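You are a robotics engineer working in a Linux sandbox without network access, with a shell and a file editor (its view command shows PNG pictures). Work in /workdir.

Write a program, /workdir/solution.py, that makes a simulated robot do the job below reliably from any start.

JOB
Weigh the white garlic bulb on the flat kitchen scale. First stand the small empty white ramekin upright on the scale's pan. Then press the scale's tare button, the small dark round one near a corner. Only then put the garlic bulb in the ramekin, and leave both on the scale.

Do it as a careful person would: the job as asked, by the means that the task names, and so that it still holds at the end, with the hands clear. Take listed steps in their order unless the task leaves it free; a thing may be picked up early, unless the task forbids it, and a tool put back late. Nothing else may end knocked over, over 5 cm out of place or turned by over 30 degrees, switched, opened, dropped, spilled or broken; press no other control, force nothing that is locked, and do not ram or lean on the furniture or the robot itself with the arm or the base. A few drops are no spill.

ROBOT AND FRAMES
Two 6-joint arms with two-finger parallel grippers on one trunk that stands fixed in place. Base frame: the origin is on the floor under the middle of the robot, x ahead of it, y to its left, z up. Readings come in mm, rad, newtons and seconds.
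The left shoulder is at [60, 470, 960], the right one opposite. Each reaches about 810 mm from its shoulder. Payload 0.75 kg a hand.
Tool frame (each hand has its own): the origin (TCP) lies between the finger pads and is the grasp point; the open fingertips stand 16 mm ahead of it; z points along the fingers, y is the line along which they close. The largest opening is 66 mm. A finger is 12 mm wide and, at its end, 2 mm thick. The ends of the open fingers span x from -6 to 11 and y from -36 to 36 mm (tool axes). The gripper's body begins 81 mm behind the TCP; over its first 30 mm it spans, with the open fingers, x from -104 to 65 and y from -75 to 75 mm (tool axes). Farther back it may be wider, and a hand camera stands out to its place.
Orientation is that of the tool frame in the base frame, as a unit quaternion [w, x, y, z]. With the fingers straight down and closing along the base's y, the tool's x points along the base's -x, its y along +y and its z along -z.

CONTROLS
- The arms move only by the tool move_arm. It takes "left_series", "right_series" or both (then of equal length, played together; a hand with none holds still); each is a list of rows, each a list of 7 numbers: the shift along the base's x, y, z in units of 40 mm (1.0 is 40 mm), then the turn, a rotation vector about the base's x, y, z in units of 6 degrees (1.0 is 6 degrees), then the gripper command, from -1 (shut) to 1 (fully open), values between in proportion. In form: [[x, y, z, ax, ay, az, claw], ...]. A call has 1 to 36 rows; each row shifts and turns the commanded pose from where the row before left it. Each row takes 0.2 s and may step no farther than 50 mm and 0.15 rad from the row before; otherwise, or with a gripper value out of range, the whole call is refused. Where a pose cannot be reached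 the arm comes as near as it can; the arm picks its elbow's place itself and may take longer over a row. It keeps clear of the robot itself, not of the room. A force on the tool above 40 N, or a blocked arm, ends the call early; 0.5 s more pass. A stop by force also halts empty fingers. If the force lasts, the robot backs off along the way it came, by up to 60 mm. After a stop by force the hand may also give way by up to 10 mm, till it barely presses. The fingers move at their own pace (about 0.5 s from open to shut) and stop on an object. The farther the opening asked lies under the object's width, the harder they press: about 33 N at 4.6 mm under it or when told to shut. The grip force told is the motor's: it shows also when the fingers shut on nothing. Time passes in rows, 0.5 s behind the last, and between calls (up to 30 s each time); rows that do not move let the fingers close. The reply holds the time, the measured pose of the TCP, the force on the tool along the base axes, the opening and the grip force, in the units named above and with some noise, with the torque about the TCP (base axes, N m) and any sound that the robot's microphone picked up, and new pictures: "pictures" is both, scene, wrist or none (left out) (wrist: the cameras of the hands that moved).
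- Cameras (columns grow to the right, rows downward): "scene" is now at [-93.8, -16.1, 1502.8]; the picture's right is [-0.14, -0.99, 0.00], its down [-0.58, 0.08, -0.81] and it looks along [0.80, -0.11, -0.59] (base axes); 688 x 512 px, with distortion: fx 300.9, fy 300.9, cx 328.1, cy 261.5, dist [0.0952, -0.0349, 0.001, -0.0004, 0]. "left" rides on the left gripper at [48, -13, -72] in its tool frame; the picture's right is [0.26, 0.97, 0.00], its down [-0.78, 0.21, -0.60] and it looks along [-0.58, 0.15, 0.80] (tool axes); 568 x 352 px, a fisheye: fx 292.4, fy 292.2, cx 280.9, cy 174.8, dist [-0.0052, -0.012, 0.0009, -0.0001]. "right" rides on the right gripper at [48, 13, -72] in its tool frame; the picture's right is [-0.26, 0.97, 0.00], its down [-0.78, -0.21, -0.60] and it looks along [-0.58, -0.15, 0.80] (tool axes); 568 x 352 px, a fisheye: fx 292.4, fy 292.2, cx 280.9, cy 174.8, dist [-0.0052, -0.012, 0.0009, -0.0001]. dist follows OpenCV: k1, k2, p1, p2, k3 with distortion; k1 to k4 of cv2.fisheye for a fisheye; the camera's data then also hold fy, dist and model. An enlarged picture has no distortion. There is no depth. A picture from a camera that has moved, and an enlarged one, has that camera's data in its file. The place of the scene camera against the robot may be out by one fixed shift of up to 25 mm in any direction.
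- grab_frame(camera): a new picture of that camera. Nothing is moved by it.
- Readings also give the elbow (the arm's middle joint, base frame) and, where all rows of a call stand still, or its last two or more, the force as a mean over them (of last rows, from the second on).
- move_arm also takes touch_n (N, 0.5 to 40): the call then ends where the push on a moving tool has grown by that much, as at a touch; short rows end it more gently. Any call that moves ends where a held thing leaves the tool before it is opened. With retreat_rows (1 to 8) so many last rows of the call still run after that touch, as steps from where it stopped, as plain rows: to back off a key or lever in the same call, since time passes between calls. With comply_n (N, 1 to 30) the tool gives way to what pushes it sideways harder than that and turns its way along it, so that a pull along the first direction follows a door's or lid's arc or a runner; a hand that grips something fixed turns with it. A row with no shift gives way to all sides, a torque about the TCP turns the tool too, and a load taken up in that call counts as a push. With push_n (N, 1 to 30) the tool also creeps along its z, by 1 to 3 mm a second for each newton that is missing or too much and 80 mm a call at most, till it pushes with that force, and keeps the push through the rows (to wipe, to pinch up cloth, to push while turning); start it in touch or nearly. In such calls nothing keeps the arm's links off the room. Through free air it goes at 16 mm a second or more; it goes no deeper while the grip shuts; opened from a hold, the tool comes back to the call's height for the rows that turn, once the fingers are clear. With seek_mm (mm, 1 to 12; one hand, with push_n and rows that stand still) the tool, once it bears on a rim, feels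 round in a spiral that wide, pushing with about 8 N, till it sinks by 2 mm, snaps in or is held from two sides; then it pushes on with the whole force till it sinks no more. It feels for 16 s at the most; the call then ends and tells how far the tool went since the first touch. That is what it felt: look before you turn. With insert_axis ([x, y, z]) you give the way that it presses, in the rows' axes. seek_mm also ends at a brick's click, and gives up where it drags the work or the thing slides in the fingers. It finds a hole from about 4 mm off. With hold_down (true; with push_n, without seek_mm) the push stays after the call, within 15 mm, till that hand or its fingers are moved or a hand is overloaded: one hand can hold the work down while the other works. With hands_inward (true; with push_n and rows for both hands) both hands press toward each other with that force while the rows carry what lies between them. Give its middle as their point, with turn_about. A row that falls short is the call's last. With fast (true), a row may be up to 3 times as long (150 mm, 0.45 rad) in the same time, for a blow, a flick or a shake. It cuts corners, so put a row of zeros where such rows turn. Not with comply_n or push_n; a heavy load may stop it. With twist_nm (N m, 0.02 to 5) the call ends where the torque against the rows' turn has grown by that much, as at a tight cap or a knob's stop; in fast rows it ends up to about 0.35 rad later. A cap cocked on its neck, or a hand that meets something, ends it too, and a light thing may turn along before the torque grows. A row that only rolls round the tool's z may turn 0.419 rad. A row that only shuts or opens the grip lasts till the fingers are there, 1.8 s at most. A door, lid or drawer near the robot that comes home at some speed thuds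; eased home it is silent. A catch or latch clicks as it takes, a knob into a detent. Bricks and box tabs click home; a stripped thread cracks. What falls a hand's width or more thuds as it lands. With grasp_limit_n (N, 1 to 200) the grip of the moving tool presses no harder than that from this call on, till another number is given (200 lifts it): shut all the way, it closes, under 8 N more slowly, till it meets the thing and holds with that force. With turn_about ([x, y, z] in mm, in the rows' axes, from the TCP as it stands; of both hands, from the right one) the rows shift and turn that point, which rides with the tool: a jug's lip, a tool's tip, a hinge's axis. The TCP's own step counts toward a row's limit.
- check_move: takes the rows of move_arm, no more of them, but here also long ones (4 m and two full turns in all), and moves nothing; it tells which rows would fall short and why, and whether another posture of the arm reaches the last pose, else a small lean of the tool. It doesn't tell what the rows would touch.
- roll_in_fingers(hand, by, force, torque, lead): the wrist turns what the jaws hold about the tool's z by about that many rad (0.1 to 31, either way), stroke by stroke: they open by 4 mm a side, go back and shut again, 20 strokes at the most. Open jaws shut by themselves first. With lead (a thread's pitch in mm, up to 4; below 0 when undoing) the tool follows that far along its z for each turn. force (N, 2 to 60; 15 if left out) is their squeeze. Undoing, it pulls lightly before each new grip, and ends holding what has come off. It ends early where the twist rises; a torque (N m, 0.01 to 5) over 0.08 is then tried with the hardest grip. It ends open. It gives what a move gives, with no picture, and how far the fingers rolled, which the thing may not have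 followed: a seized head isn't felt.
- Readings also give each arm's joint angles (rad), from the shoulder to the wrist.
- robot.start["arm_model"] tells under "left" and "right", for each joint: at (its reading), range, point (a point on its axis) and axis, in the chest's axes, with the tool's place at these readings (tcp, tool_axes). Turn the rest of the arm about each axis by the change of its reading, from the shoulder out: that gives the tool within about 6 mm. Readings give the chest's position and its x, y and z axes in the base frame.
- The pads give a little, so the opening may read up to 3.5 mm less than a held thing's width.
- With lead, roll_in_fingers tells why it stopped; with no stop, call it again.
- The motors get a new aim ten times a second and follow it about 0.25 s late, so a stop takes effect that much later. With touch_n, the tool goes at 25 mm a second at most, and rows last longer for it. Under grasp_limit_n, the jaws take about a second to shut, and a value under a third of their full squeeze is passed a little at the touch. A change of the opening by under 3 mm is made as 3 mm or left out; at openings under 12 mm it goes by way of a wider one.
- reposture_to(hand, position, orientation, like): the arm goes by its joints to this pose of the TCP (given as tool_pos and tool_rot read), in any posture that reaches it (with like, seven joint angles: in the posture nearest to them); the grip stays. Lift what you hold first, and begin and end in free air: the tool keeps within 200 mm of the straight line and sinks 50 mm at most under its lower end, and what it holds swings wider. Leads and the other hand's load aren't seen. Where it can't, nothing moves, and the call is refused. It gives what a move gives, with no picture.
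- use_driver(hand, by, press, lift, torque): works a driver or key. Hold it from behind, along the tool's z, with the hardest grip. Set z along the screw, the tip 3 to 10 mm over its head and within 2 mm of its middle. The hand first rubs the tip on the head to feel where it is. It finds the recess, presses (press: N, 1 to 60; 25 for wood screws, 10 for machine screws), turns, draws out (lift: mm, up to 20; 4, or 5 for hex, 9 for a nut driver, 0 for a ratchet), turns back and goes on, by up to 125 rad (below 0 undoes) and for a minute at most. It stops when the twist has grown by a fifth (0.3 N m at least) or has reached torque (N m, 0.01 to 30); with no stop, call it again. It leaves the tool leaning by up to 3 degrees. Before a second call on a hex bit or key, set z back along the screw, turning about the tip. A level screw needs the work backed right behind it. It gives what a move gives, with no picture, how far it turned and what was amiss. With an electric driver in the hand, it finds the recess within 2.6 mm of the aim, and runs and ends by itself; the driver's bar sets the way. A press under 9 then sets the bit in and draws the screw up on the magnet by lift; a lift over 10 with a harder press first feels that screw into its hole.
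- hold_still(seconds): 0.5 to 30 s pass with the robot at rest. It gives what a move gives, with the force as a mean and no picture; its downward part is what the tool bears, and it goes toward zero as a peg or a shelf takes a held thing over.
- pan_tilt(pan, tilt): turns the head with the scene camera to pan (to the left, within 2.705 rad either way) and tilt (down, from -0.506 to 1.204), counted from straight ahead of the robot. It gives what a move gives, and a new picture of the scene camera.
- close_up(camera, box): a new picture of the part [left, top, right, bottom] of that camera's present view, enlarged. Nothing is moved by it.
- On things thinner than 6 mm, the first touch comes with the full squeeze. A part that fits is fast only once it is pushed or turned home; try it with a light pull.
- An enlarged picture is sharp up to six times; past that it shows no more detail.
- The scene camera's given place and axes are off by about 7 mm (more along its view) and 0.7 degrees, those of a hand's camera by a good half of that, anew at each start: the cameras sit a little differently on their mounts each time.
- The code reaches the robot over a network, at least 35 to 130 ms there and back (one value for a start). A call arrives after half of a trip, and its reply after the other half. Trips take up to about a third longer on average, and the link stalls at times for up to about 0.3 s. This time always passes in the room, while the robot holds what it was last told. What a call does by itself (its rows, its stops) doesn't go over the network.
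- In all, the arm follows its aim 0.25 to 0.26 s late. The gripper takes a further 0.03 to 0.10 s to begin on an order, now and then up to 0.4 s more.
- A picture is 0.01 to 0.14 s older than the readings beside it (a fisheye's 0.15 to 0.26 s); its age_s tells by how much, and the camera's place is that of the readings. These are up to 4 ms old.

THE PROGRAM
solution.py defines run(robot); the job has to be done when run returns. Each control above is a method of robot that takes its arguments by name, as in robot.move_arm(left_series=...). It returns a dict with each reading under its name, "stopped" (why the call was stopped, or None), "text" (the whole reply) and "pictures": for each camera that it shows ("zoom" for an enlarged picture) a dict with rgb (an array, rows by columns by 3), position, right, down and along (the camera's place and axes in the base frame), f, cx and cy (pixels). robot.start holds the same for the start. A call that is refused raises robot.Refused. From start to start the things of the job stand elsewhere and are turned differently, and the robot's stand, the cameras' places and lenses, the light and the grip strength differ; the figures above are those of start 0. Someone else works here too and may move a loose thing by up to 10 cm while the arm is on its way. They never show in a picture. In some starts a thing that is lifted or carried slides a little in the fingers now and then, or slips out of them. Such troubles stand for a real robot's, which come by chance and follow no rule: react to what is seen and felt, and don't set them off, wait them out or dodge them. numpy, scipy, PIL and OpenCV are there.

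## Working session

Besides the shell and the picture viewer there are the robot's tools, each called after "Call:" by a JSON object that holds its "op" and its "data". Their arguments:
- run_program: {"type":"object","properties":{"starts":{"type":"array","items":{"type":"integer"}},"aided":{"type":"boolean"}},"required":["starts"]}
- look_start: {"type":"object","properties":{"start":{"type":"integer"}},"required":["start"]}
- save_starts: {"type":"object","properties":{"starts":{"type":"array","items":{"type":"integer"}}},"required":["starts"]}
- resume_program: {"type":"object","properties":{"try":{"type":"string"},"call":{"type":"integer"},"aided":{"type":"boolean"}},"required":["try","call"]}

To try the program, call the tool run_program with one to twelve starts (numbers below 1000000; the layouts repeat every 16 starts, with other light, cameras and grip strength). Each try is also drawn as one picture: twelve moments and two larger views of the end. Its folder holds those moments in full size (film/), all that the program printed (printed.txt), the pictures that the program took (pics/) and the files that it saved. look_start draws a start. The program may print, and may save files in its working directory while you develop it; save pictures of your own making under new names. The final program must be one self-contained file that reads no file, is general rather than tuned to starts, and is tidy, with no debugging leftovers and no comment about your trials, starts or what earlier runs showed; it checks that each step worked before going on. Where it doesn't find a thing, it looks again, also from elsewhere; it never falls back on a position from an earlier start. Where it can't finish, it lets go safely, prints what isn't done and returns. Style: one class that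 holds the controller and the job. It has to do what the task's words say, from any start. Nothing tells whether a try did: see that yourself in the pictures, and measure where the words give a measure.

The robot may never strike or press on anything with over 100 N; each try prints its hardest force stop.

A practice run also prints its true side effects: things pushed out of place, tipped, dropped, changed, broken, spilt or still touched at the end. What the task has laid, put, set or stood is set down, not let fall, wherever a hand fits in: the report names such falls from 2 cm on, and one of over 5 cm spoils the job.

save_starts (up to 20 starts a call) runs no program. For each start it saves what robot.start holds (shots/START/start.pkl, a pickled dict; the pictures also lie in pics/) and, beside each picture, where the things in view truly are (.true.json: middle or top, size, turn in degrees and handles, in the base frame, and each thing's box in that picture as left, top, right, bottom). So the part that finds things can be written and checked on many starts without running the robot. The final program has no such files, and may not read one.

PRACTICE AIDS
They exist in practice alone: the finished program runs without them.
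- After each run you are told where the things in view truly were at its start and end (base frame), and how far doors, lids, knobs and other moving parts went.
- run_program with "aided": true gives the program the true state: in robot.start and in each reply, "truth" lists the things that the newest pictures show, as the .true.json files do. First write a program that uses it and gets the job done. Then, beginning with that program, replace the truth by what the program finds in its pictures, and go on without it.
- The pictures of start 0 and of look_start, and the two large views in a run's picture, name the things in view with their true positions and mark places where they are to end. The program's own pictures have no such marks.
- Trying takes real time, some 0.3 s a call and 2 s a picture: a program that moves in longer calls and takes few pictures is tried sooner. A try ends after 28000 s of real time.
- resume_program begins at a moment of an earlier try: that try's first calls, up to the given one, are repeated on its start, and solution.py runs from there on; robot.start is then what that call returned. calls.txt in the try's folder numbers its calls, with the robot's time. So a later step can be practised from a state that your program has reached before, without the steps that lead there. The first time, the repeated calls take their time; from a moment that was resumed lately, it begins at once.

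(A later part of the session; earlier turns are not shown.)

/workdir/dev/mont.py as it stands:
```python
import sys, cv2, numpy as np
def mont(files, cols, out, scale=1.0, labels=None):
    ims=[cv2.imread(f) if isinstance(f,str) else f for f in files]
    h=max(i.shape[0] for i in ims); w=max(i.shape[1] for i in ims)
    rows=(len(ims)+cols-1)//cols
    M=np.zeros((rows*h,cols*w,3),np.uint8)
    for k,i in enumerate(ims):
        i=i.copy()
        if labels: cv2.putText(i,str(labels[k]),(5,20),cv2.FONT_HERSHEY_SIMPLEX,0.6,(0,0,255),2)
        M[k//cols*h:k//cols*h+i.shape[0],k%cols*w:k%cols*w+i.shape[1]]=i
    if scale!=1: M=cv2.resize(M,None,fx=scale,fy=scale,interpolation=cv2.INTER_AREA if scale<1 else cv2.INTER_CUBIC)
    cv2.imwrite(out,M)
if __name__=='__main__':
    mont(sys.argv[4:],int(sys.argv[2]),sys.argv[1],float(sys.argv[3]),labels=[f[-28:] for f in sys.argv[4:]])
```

View /workdir/dev/m1.png

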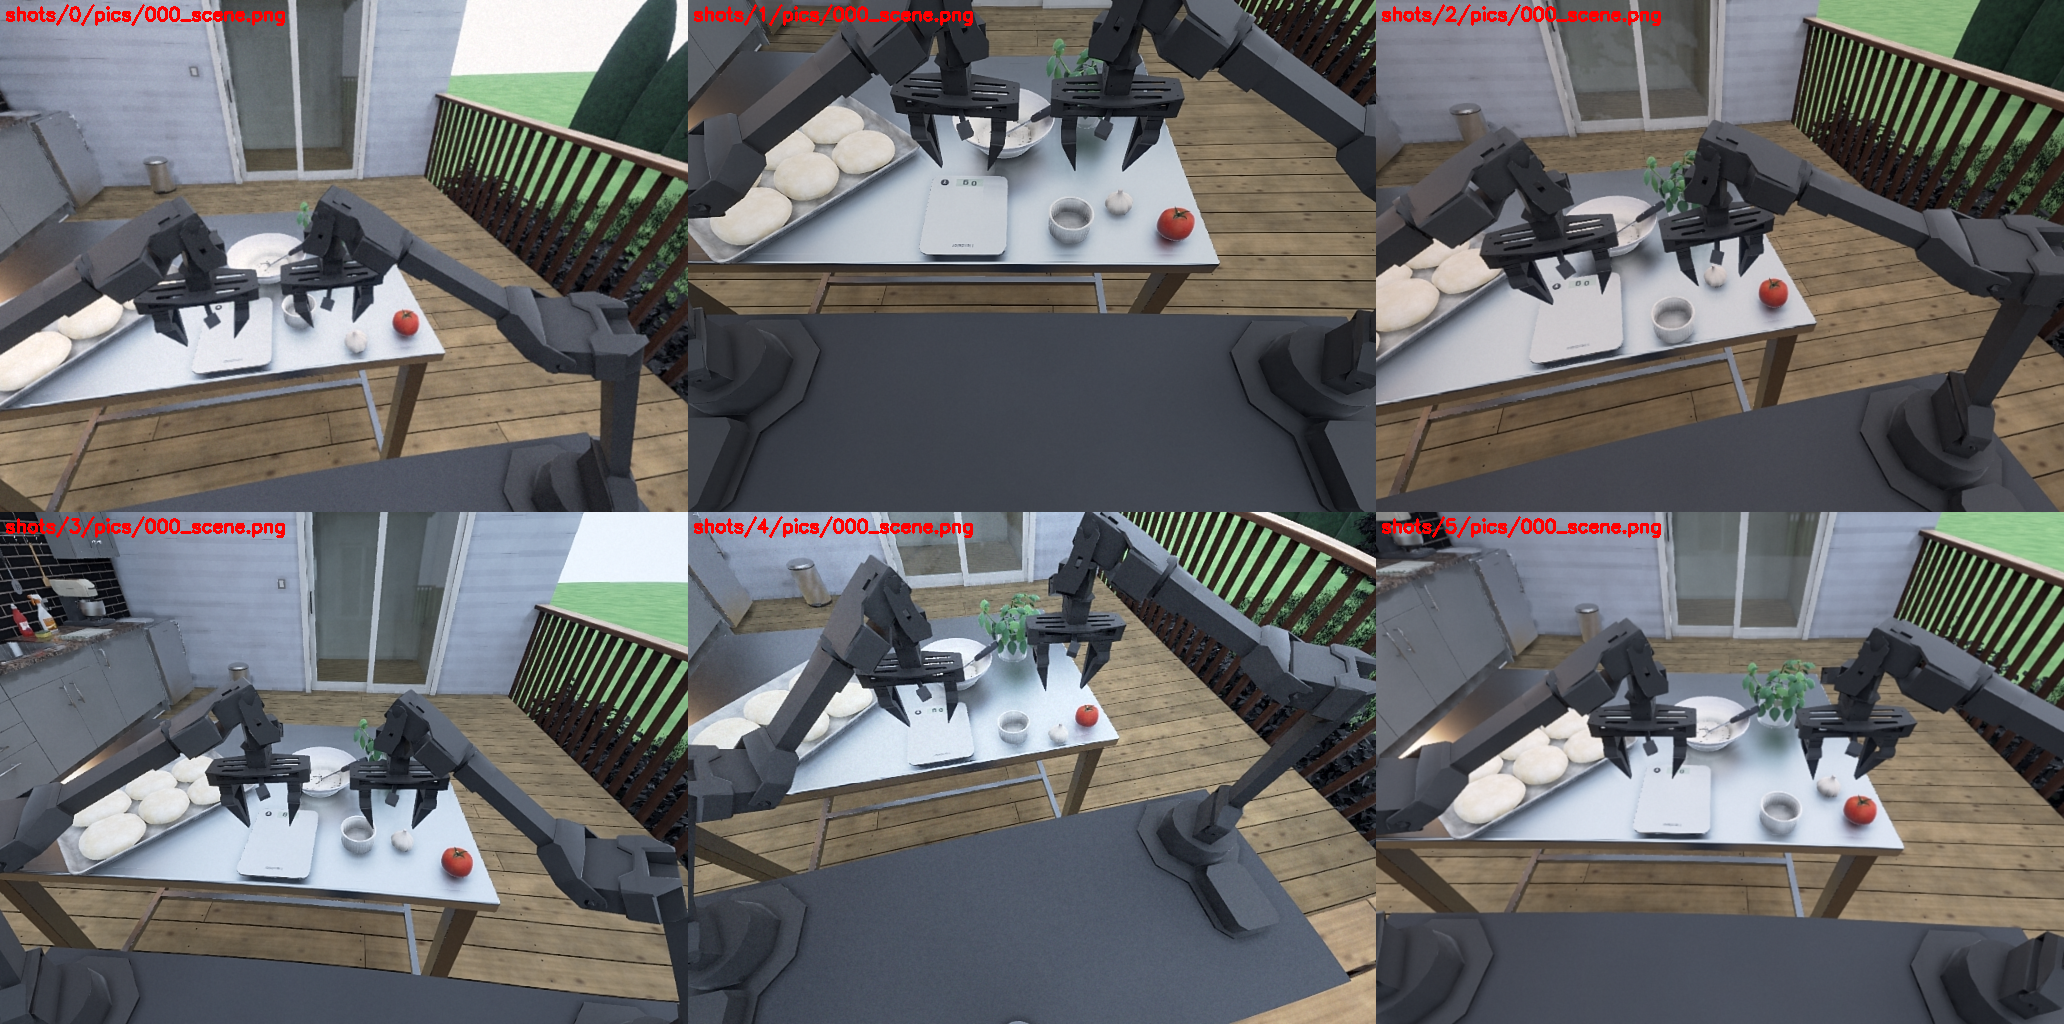

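View /workdir/dev/m2.png

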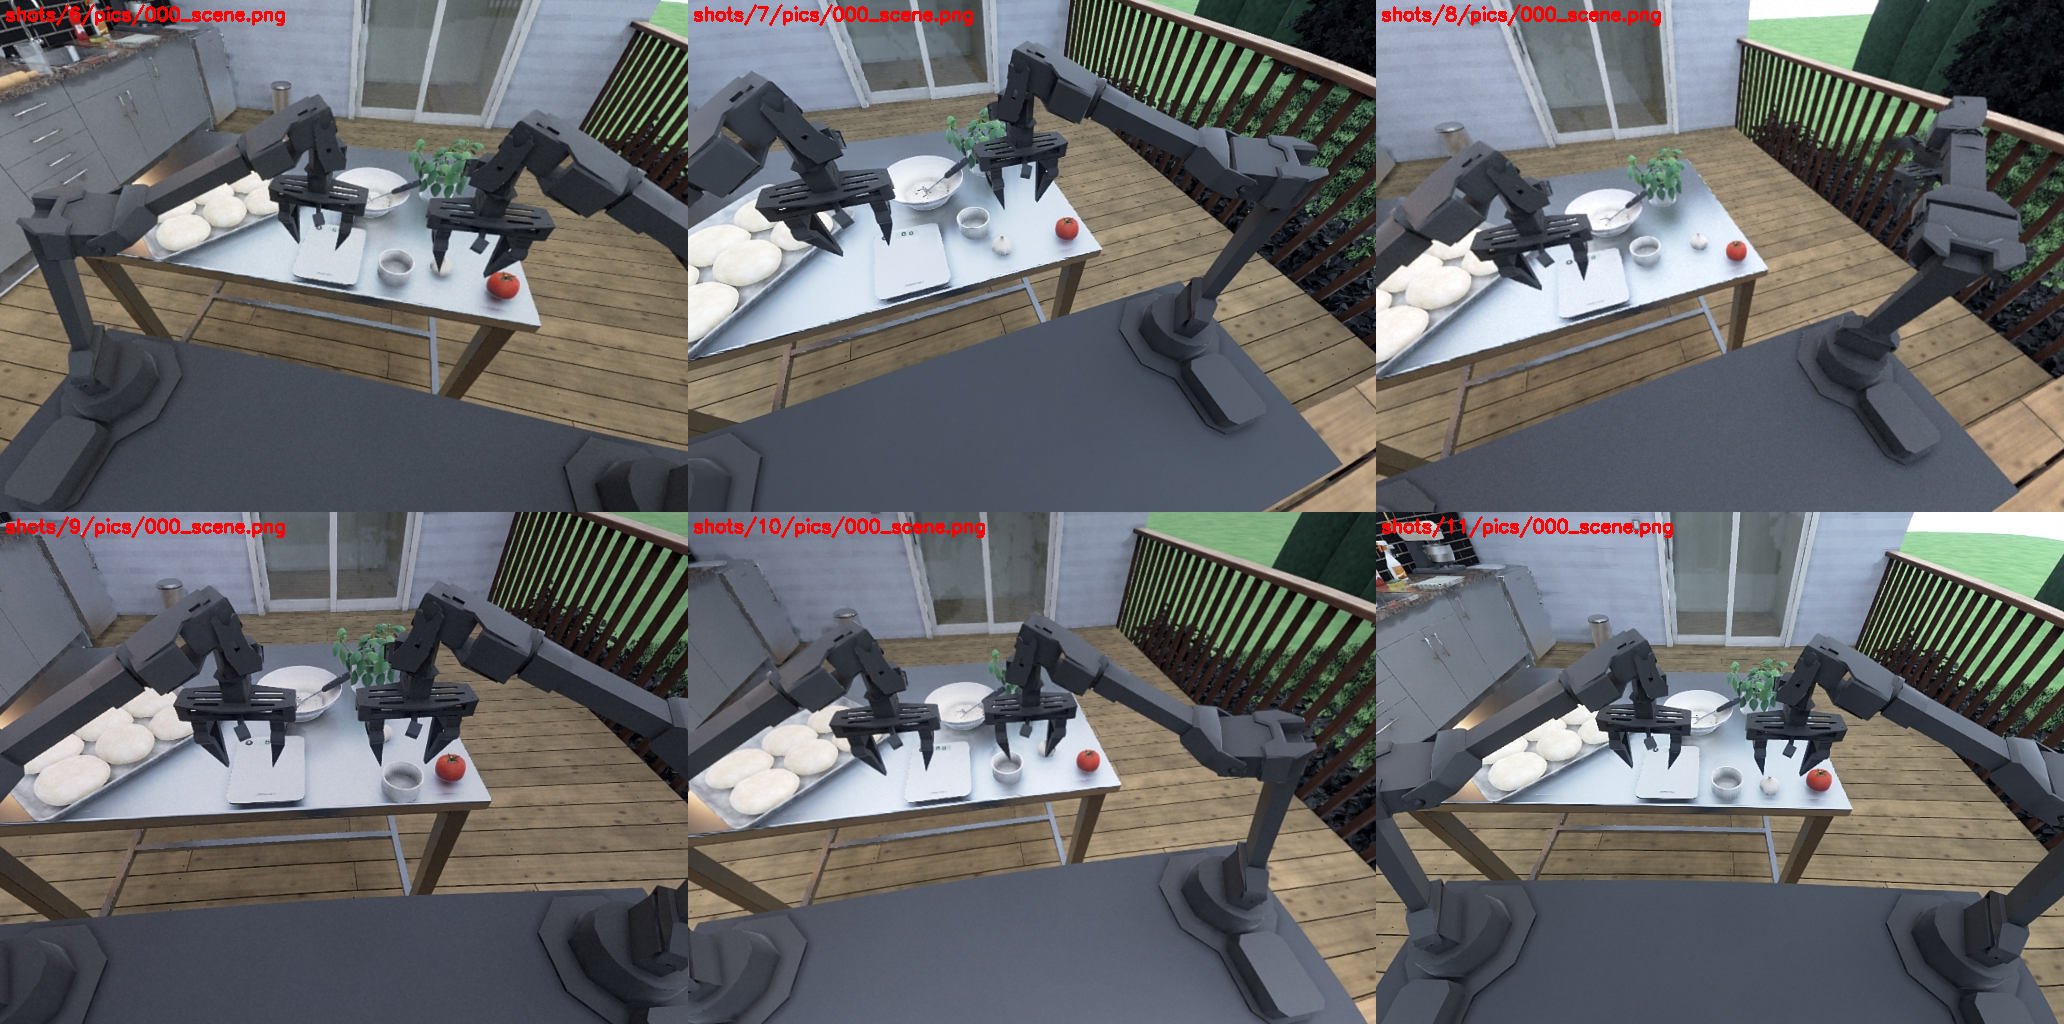

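View /workdir/dev/m3.png

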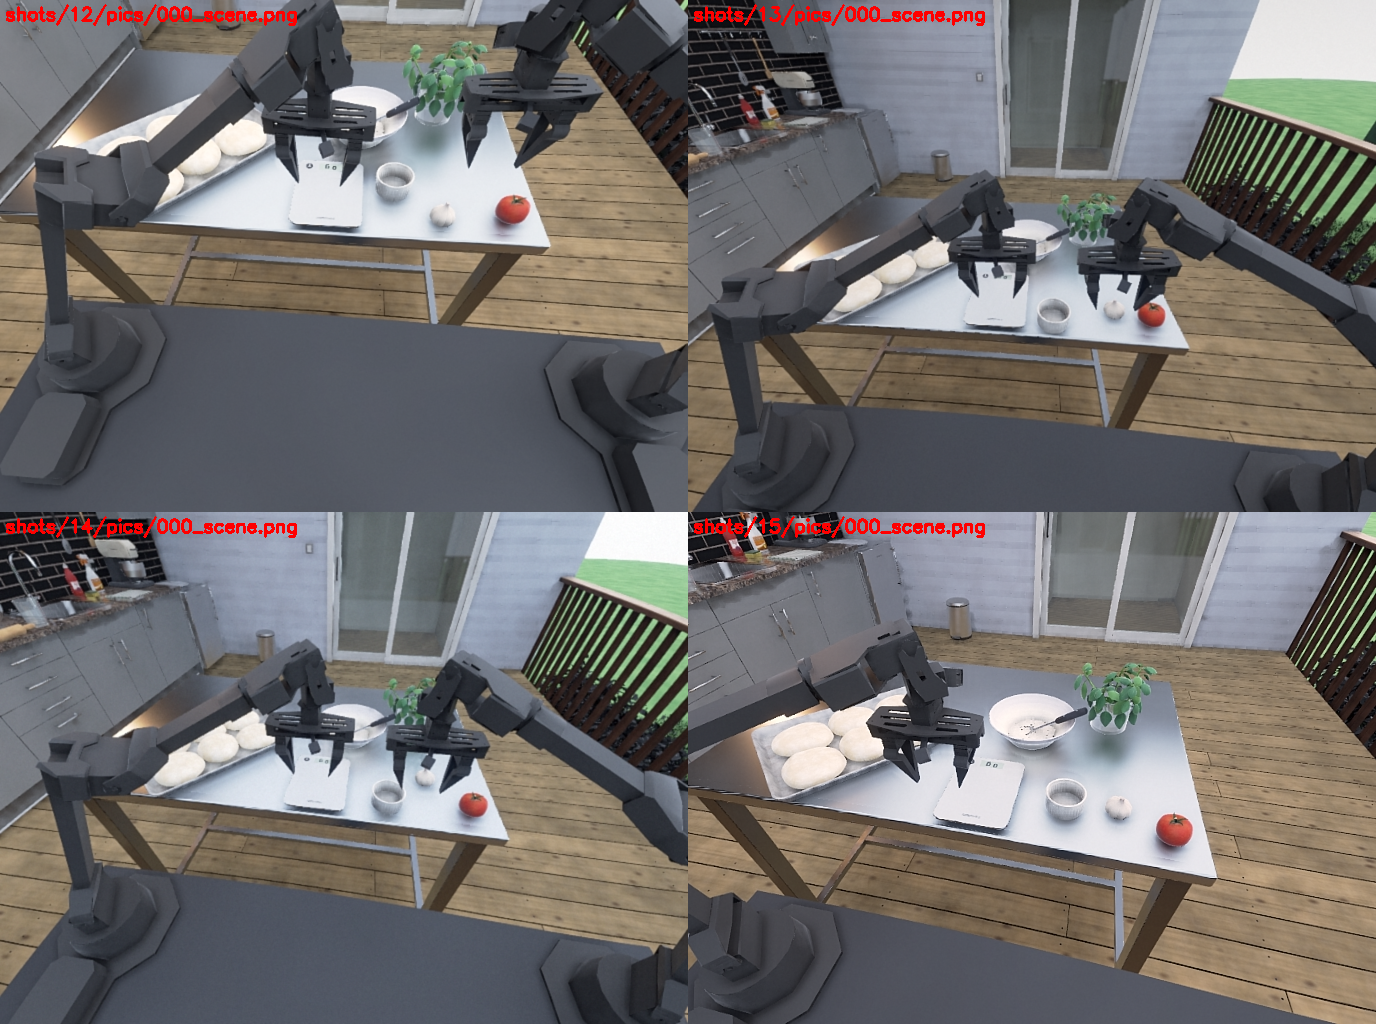

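```bash
cd /workdir; python3 - <<'E'
import json, numpy as np
L=np.array([60,470]);R=np.array([60,-470])
for i in range(16):
    d={t['name']:t for t in json.load(open(f'/workdir/shots/{i}/pics/000_scene.true.json'))['things']}
    o=f'{i:2d} '
    for n,k in (('ramekin','centre'),('garlic bulb','centre'),('kitchen scale pan','top'),('kitchen scale tare button','centre')):
        p=np.array(d[n][k][:2]); o+=f'{n[-6:]} {p} L{np.linalg.norm(p-L):.0f} R{np.linalg.norm(p-R):.0f} | '
    print(o)
E
cat > solution.py <<'E'
import numpy as np, pickle
from scipy.spatial.transform import Rotation as Rot
def R_of(q): return Rot.from_quat([q[1],q[2],q[3],q[0]])
SH={'left':np.array([60,470.]),'right':np.array([60,-470.])}
def orient(az,tilt):
    return Rot.from_euler('z',az)*Rot.from_euler('y',-tilt)*Rot.from_euler('y',np.pi)
def run(robot):
    log=[]
    st=robot.start
    cmd={h:[np.array(st[h+'_tool_pos']),R_of(st[h+'_tool_rot'])] for h in SH}
    def rec(tag,r):
        log.append((tag,r)); return r
    def rows(h,p,R,g,n=None):
        dp=np.array(p)-cmd[h][0]; dr=(R*cmd[h][1].inv()).as_rotvec()
        n=n or int(max(np.linalg.norm(dp)/35,np.linalg.norm(dr)/0.12))+1
        cmd[h]=[np.array(p,float),R]
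        return [list(dp/n/40)+list(np.degrees(dr)/n/6)+[g]]*n
    def show(r,h):
        print(h,'t',r['time_s'],'cmd',cmd[h][0].round(1),'err',(np.array(r[h+'_tool_pos'])-cmd[h][0]).round(1),'rot',np.degrees((R_of(r[h+'_tool_rot'])*cmd[h][1].inv()).as_rotvec()).round(1),'F',r[h+'_ft_force'],r['stopped'])
    r=rec('park',robot.move_arm(left_series=rows('left',[330,430,1150],orient(0,0),1,14),right_series=rows('right',[330,-470,1150],orient(0,0),1,14)))
    print(r['text']); show(r,'left'); show(r,'right')
    r=rec('pan',robot.pan_tilt(pan=-0.05,tilt=0.85))
    print(r['text'])
    T={t['name']:t for t in r['truth']['things']} if isinstance(r['truth'],dict) else None
    print(r['truth'])
    c=r['pictures']['scene']
    cx,cy=c['cx'],c['cy']
    z=rec('zoom',robot.close_up(camera='scene',box=[int(cx-130),int(cy-100),int(cx+130),int(cy+95)]))
    print(z['text']); print({k:v for k,v in z['pictures']['zoom'].items() if k!='rgb'},z['pictures']['zoom']['rgb'].shape)
    T={t['name']:t for t in (r['truth']['things'] if isinstance(r['truth'],dict) else r['truth'])}
    for n in ('ramekin','garlic bulb','kitchen scale'):
        b=T[n]['box']; m=[(b[0]+b[2])/2,(b[1]+b[3])/2]
        rec('zoom '+n,robot.close_up(camera='scene',box=[int(m[0]-57),int(m[1]-43),int(m[0]+57),int(m[1]+43)]))
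    for h,n,tilt in (('right','garlic bulb',20),('right','ramekin',30),('left','kitchen scale tare button',25)):
        p=np.array(T[n]['centre']); d=p[:2]-SH[h]; az=np.arctan2(d[1],d[0]); R=orient(az,np.radians(tilt))
        for back in (130,70):
            q=p-R.apply([0,0,back])
            r=rec(f'{h} {n} {back}',robot.move_arm(**{h+'_series':rows(h,q,R,1)+[[0]*6+[1]]*2},pictures='both')); show(r,h)
        z=rec('wzoom',robot.close_up(camera=h,box=[140,30,424,206]))
        print({k:v for k,v in z['pictures']['zoom'].items() if k!='rgb'},z['pictures']['zoom']['rgb'].shape)
        r=rec('shut',robot.move_arm(**{h+'_series':[[0]*6+[-1]]},pictures='both')); show(r,h); print(r[h+'_width'])
        r=robot.move_arm(**{h+'_series':rows(h,p-R.apply([0,0,150]),R,1)}); show(r,h)
        if n=='ramekin':
            r=robot.move_arm(right_series=rows('right',[330,-470,1150],orient(0,0),1)); show(r,h)
    pickle.dump(log,open('log.pkl','wb'))
E
```

```text
 0 amekin [509. -37.] L677 R624 | c bulb [ 396. -165.] L718 R454 | le pan [452. 120.] L526 R708 | button [556. 175.] L577 R814 | 
 1 amekin [341. -94.] L630 R469 | c bulb [ 395. -203.] L752 R428 | le pan [352. 120.] L456 R658 | button [456. 175.] L494 R757 | 
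 2 amekin [352. -69.] L613 R496 | c bulb [ 466. -188.] L773 R494 | le pan [402. 120.] L489 R682 | button [506. 175.] L535 R784 | 
 3 amekin [444. -24.] L626 R589 | c bulb [ 440. -135.] L714 R507 | le pan [402. 170.] L455 R726 | button [506. 225.] L509 R826 | 
 4 amekin [ 432. -133.] L709 R502 | c bulb [ 387. -251.] L792 R394 | le pan [452.  70.] L560 R667 | button [556. 125.] L604 R775 | 
 5 amekin [ 368. -171.] L711 R429 | c bulb [ 459. -304.] L871 R432 | le pan [402.  70.] L526 R639 | button [506. 125.] L564 R744 | 
 6 amekin [436. -52.] L643 R562 | c bulb [ 472. -169.] L760 R510 | le pan [452. 120.] L526 R708 | button [556. 175.] L577 R814 | 
 7 amekin [ 484. -111.] L719 R556 | c bulb [ 383. -160.] L708 R448 | le pan [402.  70.] L526 R639 | button [506. 125.] L564 R744 | 
 8 amekin [522. -90.] L726 R598 | c bulb [ 516. -259.] L860 R502 | le pan [452.  70.] L560 R667 | button [556. 125.] L604 R775 | 
 9 amekin [ 394. -181.] L732 R442 | c bulb [ 576. -170.] L822 R597 | le pan [452. 120.] L526 R708 | button [556. 175.] L577 R814 | 
10 amekin [438. -69.] L658 R551 | c bulb [ 505. -196.] L801 R523 | le pan [452. 120.] L526 R708 | button [556. 175.] L577 R814 | 
11 amekin [413. -44.] L624 R553 | c bulb [ 413. -165.] L727 R467 | le pan [452. 120.] L526 R708 | button [556. 175.] L577 R814 | 
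12 amekin [506. -90.] L716 R586 | c bulb [ 409. -198.] L754 R442 | le pan [452.  70.] L560 R667 | button [556. 125.] L604 R775 | 
13 amekin [402. -39.] L613 R550 | c bulb [ 445. -210.] L781 R465 | le pan [452. 120.] L526 R708 | button [556. 175.] L577 R814 | 
14 amekin [424. -79.] L659 R534 | c bulb [ 525. -192.] L809 R542 | le pan [452. 120.] L526 R708 | button [556. 175.] L577 R814 | 
15 amekin [469.  24.] L605 R641 | c bulb [477. -94.] L701 R561 | le pan [452. 220.] L465 R794 | button [556. 275.] L533 R895 | 
```

Call:
{"op": "run_program", "data": {"starts": [0], "aided": true}}

```text
start 0: the program crashed; ended at 5 s after 3 calls; force stops 0; side effects: none; picture: runs/002_start0/film.png
truly, at the start (base frame, mm): ramekin middle [509.0, -37.0, 923.0], turned 85.0 degrees; kitchen scale pan top [452.0, 120.0, 918.0], turned 90.0 degrees; kitchen scale tare button middle [556.0, 175.0, 919.0], slid to -0.0 (shut 0.0, open 2.0); garlic bulb middle [396.0, -165.0, 926.0], turned -118.0 degrees; kitchen scale middle [470.0, 120.0, 909.0], turned 90.0 degrees; tomato middle [430.0, -300.0, 925.0], turned 90.0 degrees
truly, at the end (base frame, mm): ramekin middle [509.0, -37.0, 923.0], turned 85.0 degrees; kitchen scale pan top [452.0, 120.0, 918.0], turned 90.0 degrees; kitchen scale tare button middle [556.0, 175.0, 919.0], slid to -0.0 (shut 0.0, open 2.0); garlic bulb middle [396.0, -165.0, 926.0], turned -118.0 degrees; dough ball middle [461.0, 551.0, 919.0]; tomato middle [430.0, -300.0, 925.0], turned 90.0 degrees; dough ball middle [575.0, 479.0, 922.0]; baking tray middle [613.0, 518.0, 913.0], turned 139.0 degrees; dough ball middle [556.0, 654.0, 918.0]; dough ball middle [666.0, 381.0, 917.0]; kitchen scale middle [470.0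, 120.0, 909.0], turned 90.0 degrees; dough ball middle [669.0, 571.0, 918.0]
truly, parts that move: kitchen scale tare button slides from 0 (shut) to 2 (open) mm: -0 at the start, -0 to -0 on the way, -0 at the end
], 'size': [90.0, 88.0, 46.0], 'yaw': 85.0, 'tilt': 0, 'foot_top_z': [900.0, 946.0]}, {'name': 'kitchen scale pan', 'top': [452.0, 120.0, 918.0], 'size': [146.0, 140.0], 'yaw': 90.0}, {'name': 'kitchen scale tare button', 'centre': [556.0, 175.0, 919.0], 'handles': [[556.0, 175.0, 921.0]], 'moves': 'slides', 'axis': [0.0, 0.0, -1.0], 'now': -0.0, 'shut_open': [0.0, 2.0]}, {'name': 'garlic bulb', 'centre': [396.0, -165.0, 926.0], 'size': [56.0, 56.0, 51.0], 'yaw': -118.0, 'tilt': 0, 'foot_top_z': [900.0, 951.0]}, {'name': 'dough ball', 'centre': [461.0, 551.0, 919.0], 'corners': [[392.0, 525.0, 911.0], [483.0, 485.0, 911.0], [531.0, 578.0, 911.0], [474.0, 625.0, 907.0]], 'top_z': 938.0}, {'name': 'tomato', 'centre': [430.0, -300.0, 925.0], 'size': [66.0, 66.0, 50.0], 'yaw': 90.0, 'tilt': 0, 'foot_top_z': [900.0, 950.0]}, {'name': 'dough ball', 'centre': [575.0, 479.0, 922.0], 'corners': [[510.0, 454.0, 914.0], [588.0, 418.0, 914.0], [641.0, 488.0, 914.0], [549.0, 539.0, 914.0]], 'top_z': 950.0}, {'name': 'baking tray', 'centre': [613.0, 518.0, 913.0], 'size': [470.0, 340.0, 26.0], 'yaw': 139.0, 'tilt': 0, 'foot_top_z': [900.0, 926.0]}, {'name': 'dough ball', 'centre': [556.0, 654.0, 918.0], 'corners': [[492.0, 636.0, 912.0], [580.0, 584.0, 914.0], [627.0, 675.0, 914.0], [533.0, 722.0, 911.0]], 'top_z': 939.0}, {'name': 'dough ball', 'centre': [666.0, 381.0, 917.0], 'corners': [[593.0, 392.0, 913.0], [654.0, 312.0, 910.0], [737.0, 364.0, 910.0], [678.0, 448.0, 910.0]], 'top_z': 935.0}, {'name': 'kitchen scale', 'centre': [470.0, 120.0, 909.0], 'size': [170.0,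 220.0, 18.0], 'yaw': 90.0, 'tilt': 0, 'foot_top_z': [900.0, 918.0]}, {'name': 'dough ball', 'centre': [669.0, 571.0, 918.0], 'corners': [[601.0, 587.0, 912.0], [673.0, 500.0, 914.0], [732.0, 563.0, 912.0], [684.0, 641.0, 912.0]], 'top_z': 941.0}]
2.64 times; it has an f, cx and cy of its own
{'position': array([-106.9,   -5.2, 1479.1]), 'right': array([-0.0516, -0.9987,  0.    ]), 'down': array([-0.7492,  0.0387, -0.6613]), 'along': array([ 0.6604, -0.0341, -0.7502]), 'f': 793.6, 'cx': 344.0, 'cy': 262.7, 'age_s': 0.051} (510, 688, 3)
Traceback (most recent call last):
  File "solution.py", line 32, in run
    b=T[n]['box']; m=[(b[0]+b[2])/2,(b[1]+b[3])/2]
      ~~~~^^^^^^^
KeyError: 'box'
```

```bash
cd /workdir; python3 - <<'E'
s=open('solution.py').read()
s=s.replace("b=T[n]['box']; m=[(b[0]+b[2])/2,(b[1]+b[3])/2]","d=np.array(T[n]['centre'])-c['position']; m=[cx+c['f']*(d@c['right'])/(d@c['along']),cy+c['f']*(d@c['down'])/(d@c['along'])]")
s=s.replace("    print(r['truth'])\n","").replace("print(z['text']); ","")
s=s.replace("print(r['text']); show","show").replace("    print(r['text'])\n","    print(r['text'][:1500]); print(r.keys())\n")
open('solution.py','w').write(s)
E
```

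```text
(no output)
```

Call:
{"op": "run_program", "data": {"starts": [0], "aided": true}}

```text
start 0: the program ran to its end; ended at 27 s after 22 calls; force stops 0; side effects: none; picture: runs/003_start0/film.png
truly, at the start (base frame, mm): ramekin middle [509.0, -37.0, 923.0], turned 85.0 degrees; kitchen scale pan top [452.0, 120.0, 918.0], turned 90.0 degrees; kitchen scale tare button middle [556.0, 175.0, 919.0], slid to -0.0 (shut 0.0, open 2.0); garlic bulb middle [396.0, -165.0, 926.0], turned -118.0 degrees; kitchen scale middle [470.0, 120.0, 909.0], turned 90.0 degrees; tomato middle [430.0, -300.0, 925.0], turned 90.0 degrees
truly, at the end (base frame, mm): ramekin middle [509.0, -37.0, 923.0], turned 85.0 degrees; kitchen scale pan top [452.0, 120.0, 918.0], turned 90.0 degrees; kitchen scale tare button middle [556.0, 175.0, 919.0], slid to -0.0 (shut 0.0, open 2.0); garlic bulb middle [396.0, -165.0, 926.0], turned -118.0 degrees; kitchen scale middle [470.0, 120.0, 909.0], turned 90.0 degrees; dough ball middle [666.0, 381.0, 917.0]; flour bowl middle [715.0, 46.0, 940.0], turned 90.0 degrees; dough ball middle [575.0, 479.0, 922.0]; tomato middle [430.0, -300.0, 925.0], turned 90.0 degrees; serving spoon middle [719.0, 1.0, 955.0], turned 93.0 degrees; baking tray middle [613.0, 518.0, 913.0], turned 139.0 degrees; dough ball middle [461.0, 551.0, 919.0]; dough ball middle [765.0, 479.0, 917.0]; dough ball middle [669.0, 571.0, 918.0]; basil sprig middle [773.0, -143.0, 986.0], turned 88.0 degrees
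truly, parts that move: kitchen scale tare button slides from 0 (shut) to 2 (open) mm: -0 at the start, -0 to -0 on the way, -0 at the end
ight_width', 'right_finger_force', 'right_joint angles', 'right_elbow', 'chest position', 'chest axes', 'head pan, tilt', 'truth', 'pictures'])
{'position': array([-106.9,   -5.2, 1479.1]), 'right': array([-0.0516, -0.9987,  0.    ]), 'down': array([-0.7492,  0.0387, -0.6613]), 'along': array([ 0.6604, -0.0341, -0.7502]), 'f': 793.6, 'cx': 344.0, 'cy': 262.7, 'age_s': 0.041} (510, 688, 3)
right t 7.6 cmd [ 363.1 -194.9 1048.2] err [-4.2 -3.7  3.9] rot [ 0.4  1.4 -0.4] F [-9.1, -10.0, -5.0] None
right t 9.0 cmd [ 378.3 -181.1  991.8] err [-0.9 -1.3  8.7] rot [ 0.9  0.7 -0. ] F [2.1, 0.6, 7.4] None
{'position': array([ 318. , -221.9, 1052.2]), 'right': array([-0.4703,  0.8758,  0.1086]), 'down': array([0.5368, 0.1862, 0.8229]), 'along': array([ 0.7005,  0.4453, -0.5577]), 'f': 484.2, 'cx': 281.2, 'cy': 400.6, 'age_s': 0.225} (568, 568, 3)
right t 10.2 cmd [ 378.3 -181.1  991.8] err [-0.8 -1.1  6.6] rot [1.  0.5 0.2] F [1.3, 1.3, 4.6] None
0.0
right t 11.5 cmd [ 358.  -199.5 1067. ] err [ -0.2  -0.4 -10.8] rot [-0.5  1.9  0.3] F [1.2, 0.2, -8.6] None
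right t 13.5 cmd [ 462.2  -82.1 1035.6] err [-2.7 -6.1 -0.6] rot [0.1 1.3 0.2] F [-11.7, -13.2, -4.2] None
right t 14.9 cmd [483.8 -61.3 983.6] err [-2.6 -5.3 -1.2] rot [0.1 1.3 0.2] F [-11.2, -11.0, -2.9] None
{'position': array([ 417.8, -113. , 1022.3]), 'right': array([-0.5122,  0.847 ,  0.1423]), 'down': array([0.4321, 0.1108, 0.895 ]), 'along': array([ 0.7423,  0.5199, -0.4227]), 'f': 484.2, 'cx': 281.2, 'cy': 400.6, 'age_s': 0.211} (568, 568, 3)
right t 16.5 cmd [483.8 -61.3 983.6] err [-2.1 -4.  -0.6] rot [0.2 1.2 0.3] F [-9.8, -9.9, -1.4] None
0.0
right t 17.8 cmd [ 455.   -89.1 1052.9] err [  3.1   1.6 -15.5] rot [-0.4  1.8  0.4] F [14.0, 15.1, 2.8] None
right t 20.8 cmd [ 330. -470. 1150.] err [ 3.8  2.5 -0.7] rot [1.3 1.3 0.2] F [0.8, 1.7, -8.9] None
left t 23.5 cmd [ 508.8  203.1 1036.8] err [-0.7  5.   1.8] rot [-0.4  0.8 -0. ] F [-14.7, 7.7, -5.4] None
left t 25.0 cmd [530.6 190.1 982.4] err [0.4 3.7 5. ] rot [-0.6  0.6 -0.2] F [-0.9, 0.7, 4.8] None
{'position': array([ 460.4,  219.9, 1033.3]), 'right': array([ 0.296 ,  0.9475, -0.1209]), 'down': array([ 0.5019, -0.0466,  0.8637]), 'along': array([ 0.8127, -0.3163, -0.4893]), 'f': 484.2, 'cx': 281.2, 'cy': 400.6, 'age_s': 0.23} (568, 568, 3)
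left t 26.2 cmd [530.6 190.1 982.4] err [0.6 3.1 2.7] rot [-0.8  0.4 -0.1] F [-5.5, 3.9, 0.0] None
0.0
left t 27.4 cmd [ 501.5  207.4 1054.9] err [  2.5   2.7 -18.7] rot [ 0.5  2.2 -0.1] F [1.3, 0.6, -7.8] None
```

```bash
cd /workdir; ls -R runs/003_start0 | head -80; head -c 2500 runs/003_start0/printed.txt; cat runs/003_start0/calls.txt | cut -c1-200
```

```text
runs/003_start0:
calls.txt
film
film.png
log.pkl
pics
printed.txt
solution.py

runs/003_start0/film:
00_0s.png
01_5s.png
02_8s.png
03_9s.png
04_10s.png
05_13s.png
06_15s.png
07_17s.png
08_24s.png
09_25s.png
10_26s.png
11_27s.png

runs/003_start0/pics:
000_left.json
000_left.png
000_right.json
000_right.png
000_scene.json
000_scene.png
002_scene.json
002_scene.png
003_zoom.json
003_zoom.png
004_zoom.json
004_zoom.png
005_zoom.json
005_zoom.png
006_zoom.json
006_zoom.png
007_right.json
007_right.png
007_scene.json
007_scene.png
008_right.json
008_right.png
008_scene.json
008_scene.png
009_zoom.json
009_zoom.png
010_right.json
010_right.png
010_scene.json
010_scene.png
012_right.json
012_right.png
012_scene.json
012_scene.png
013_right.json
013_right.png
013_scene.json
013_scene.png
014_zoom.json
014_zoom.png
015_right.json
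015_right.png
015_scene.json
015_scene.png
018_left.json
018_left.png
018_scene.json
018_scene.png
019_left.json
019_left.png
019_scene.json
019_scene.png
020_zoom.json
020_zoom.png
021_left.json
021_left.png
left t 3.4 cmd [ 330.  430. 1150.] err [ 2.1 -0.1  1.9] rot [-0.5  0.6 -0. ] F [10.7, -1.9, 5.6] None
right t 3.4 cmd [ 330. -470. 1150.] err [ 0.8 -0.2  0.2] rot [0.7 1.  0. ] F [-3.2, 1.0, -10.2] None
time_s: 4.6
left_tool_pos: [332.0, 430.8, 1152.0]
left_tool_rot: [-0.006, -0.001, 1.0, -0.004]
left_ft_force: [10.0, -3.2, 4.3]
left_torque: [0.05, -0.39, 0.05]
left_width: 66.0
left_finger_force: 0.0
left_joint angles: [0.134, -0.23, 0.0, 1.51, 0.012, 1.873, 0.14]
left_elbow: [50.0, 470.9, 1266.0]
right_tool_pos: [331.0, -471.1, 1150.9]
right_tool_rot: [-0.008, 0.001, 1.0, 0.008]
right_ft_force: [-2.7, 0.8, -7.9]
right_torque: [-0.08, -0.14, -0.06]
right_width: 66.0
right_finger_force: 0.1
right_joint angles: [-0.016, -0.239, 0.0, 1.524, 0.017, 1.874, -0.01]
right_elbow: [46.9, -470.0, 1265.9]
chest position: [-0.1, -0.1, 960.0]
chest axes: [[1.0, 0.0, 0.0], [0.0, 1.0, 0.0], [0.0, 0.0, 1.0]]
head pan, tilt: [-0.052, 0.848]
dict_keys(['stopped', 'text', 'time_s', 'left_tool_pos', 'left_tool_rot', 'left_ft_force', 'left_torque', 'left_width', 'left_finger_force', 'left_joint angles', 'left_elbow', 'right_tool_pos', 'right_tool_rot', 'right_ft_force', 'right_torque', 'right_width', 'right_finger_force', 'right_joint angles', 'right_elbow', 'chest position', 'chest axes', 'head pan, tilt', 'truth', 'pictures'])
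{'position': array([-106.9,   -5.2, 1479.1]), 'right': array([-0.0516, -0.9987,  0.    ]), 'down': array([-0.7492,  0.0387, -0.6613]), 'along': array([ 0.6604, -0.0341, -0.7502]), 'f': 793.6, 'cx': 344.0, 'cy': 262.7, 'age_s': 0.041} (510, 688, 3)
right t 7.6 cmd [ 363.1 -194.9 1048.2] err [-4.2 -3.7  3.9] rot [ 0.4  1.4 -0.4] F [-9.1, -10.0, -5.0] None
right t 9.0 cmd [ 378.3 -181.1  991.8] err [-0.9 -1.3  8.7] rot [ 0.9  0.7 -0. ] F [2.1, 0.6, 7.4] None
{'position': array([ 318. , -221.9, 1052.2]), 'right': array([-0.4703,  0.8758,  0.1086]), 'down': array([0.5368, 0.1862, 0.8229]), 'along': array([ 0.7005,  0.4453, -0.5577]), 'f': 484.2, 'cx': 281.2, 'cy': 400.6, 'age_s': 0.225} (568, 568, 3)
right t 10.2 cmd [ 378.3 -181.1  991.8] err [-0.8 -1.1  6.6] rot [1.  0.5 0.2] F [1.3, 1.3, 4.6] None
0.0
right t 11.5 cmd [ 358.  -199.5 1067. ] err [ -0.2  -0.4 -10.8] rot [-0.5  1.9  0.3] F [1.2, 0.2, -8.6] None
right t 13.5 cmd [ 462.2  -82.1 1035.6] err [-2.7 -6.1 -0.6] rot [0.1 1.3 0.2] F [-11.7, -13.2, -4.2] None
right t 14.9 cmd [483.8 -61.3 983.6] err [-2.6 -5.3 -1.2] rot [0.1 1.3 0.2] F [-11.2, -11.0, -2.9] None
{'position': array([ 417.8, -113. , 10221 3.4 s move_arm
2 4.6 s pan_tilt
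3 4.6 s close_up
4 4.7 s close_up
5 4.8 s close_up
6 4.8 s close_up
7 7.6 s move_arm
8 9.0 s move_arm
9 9.1 s close_up
10 10.2 s move_arm
11 11.5 s move_arm
12 13.5 s move_arm
13 14.9 s move_arm
14 14.9 s close_up
15 16.5 s move_arm
16 17.8 s move_arm
17 20.8 s move_arm
18 23.5 s move_arm
19 25.0 s move_arm
20 25.1 s close_up
21 26.2 s move_arm
22 27.4 s move_arm
```

```bash
cd /workdir/runs/003_start0/pics; python3 ../../../dev/mont.py ../../../dev/m1.png 2 1 003_zoom.png 004_zoom.png 005_zoom.png 006_zoom.png;  python3 ../../../dev/mont.py ../../../dev/m2.png 3 1 007_right.png 008_right.png 010_right.png 012_right.png 013_right.png 015_right.png 018_left.png 019_left.png 021_left.png
```

```text
(no output)
```

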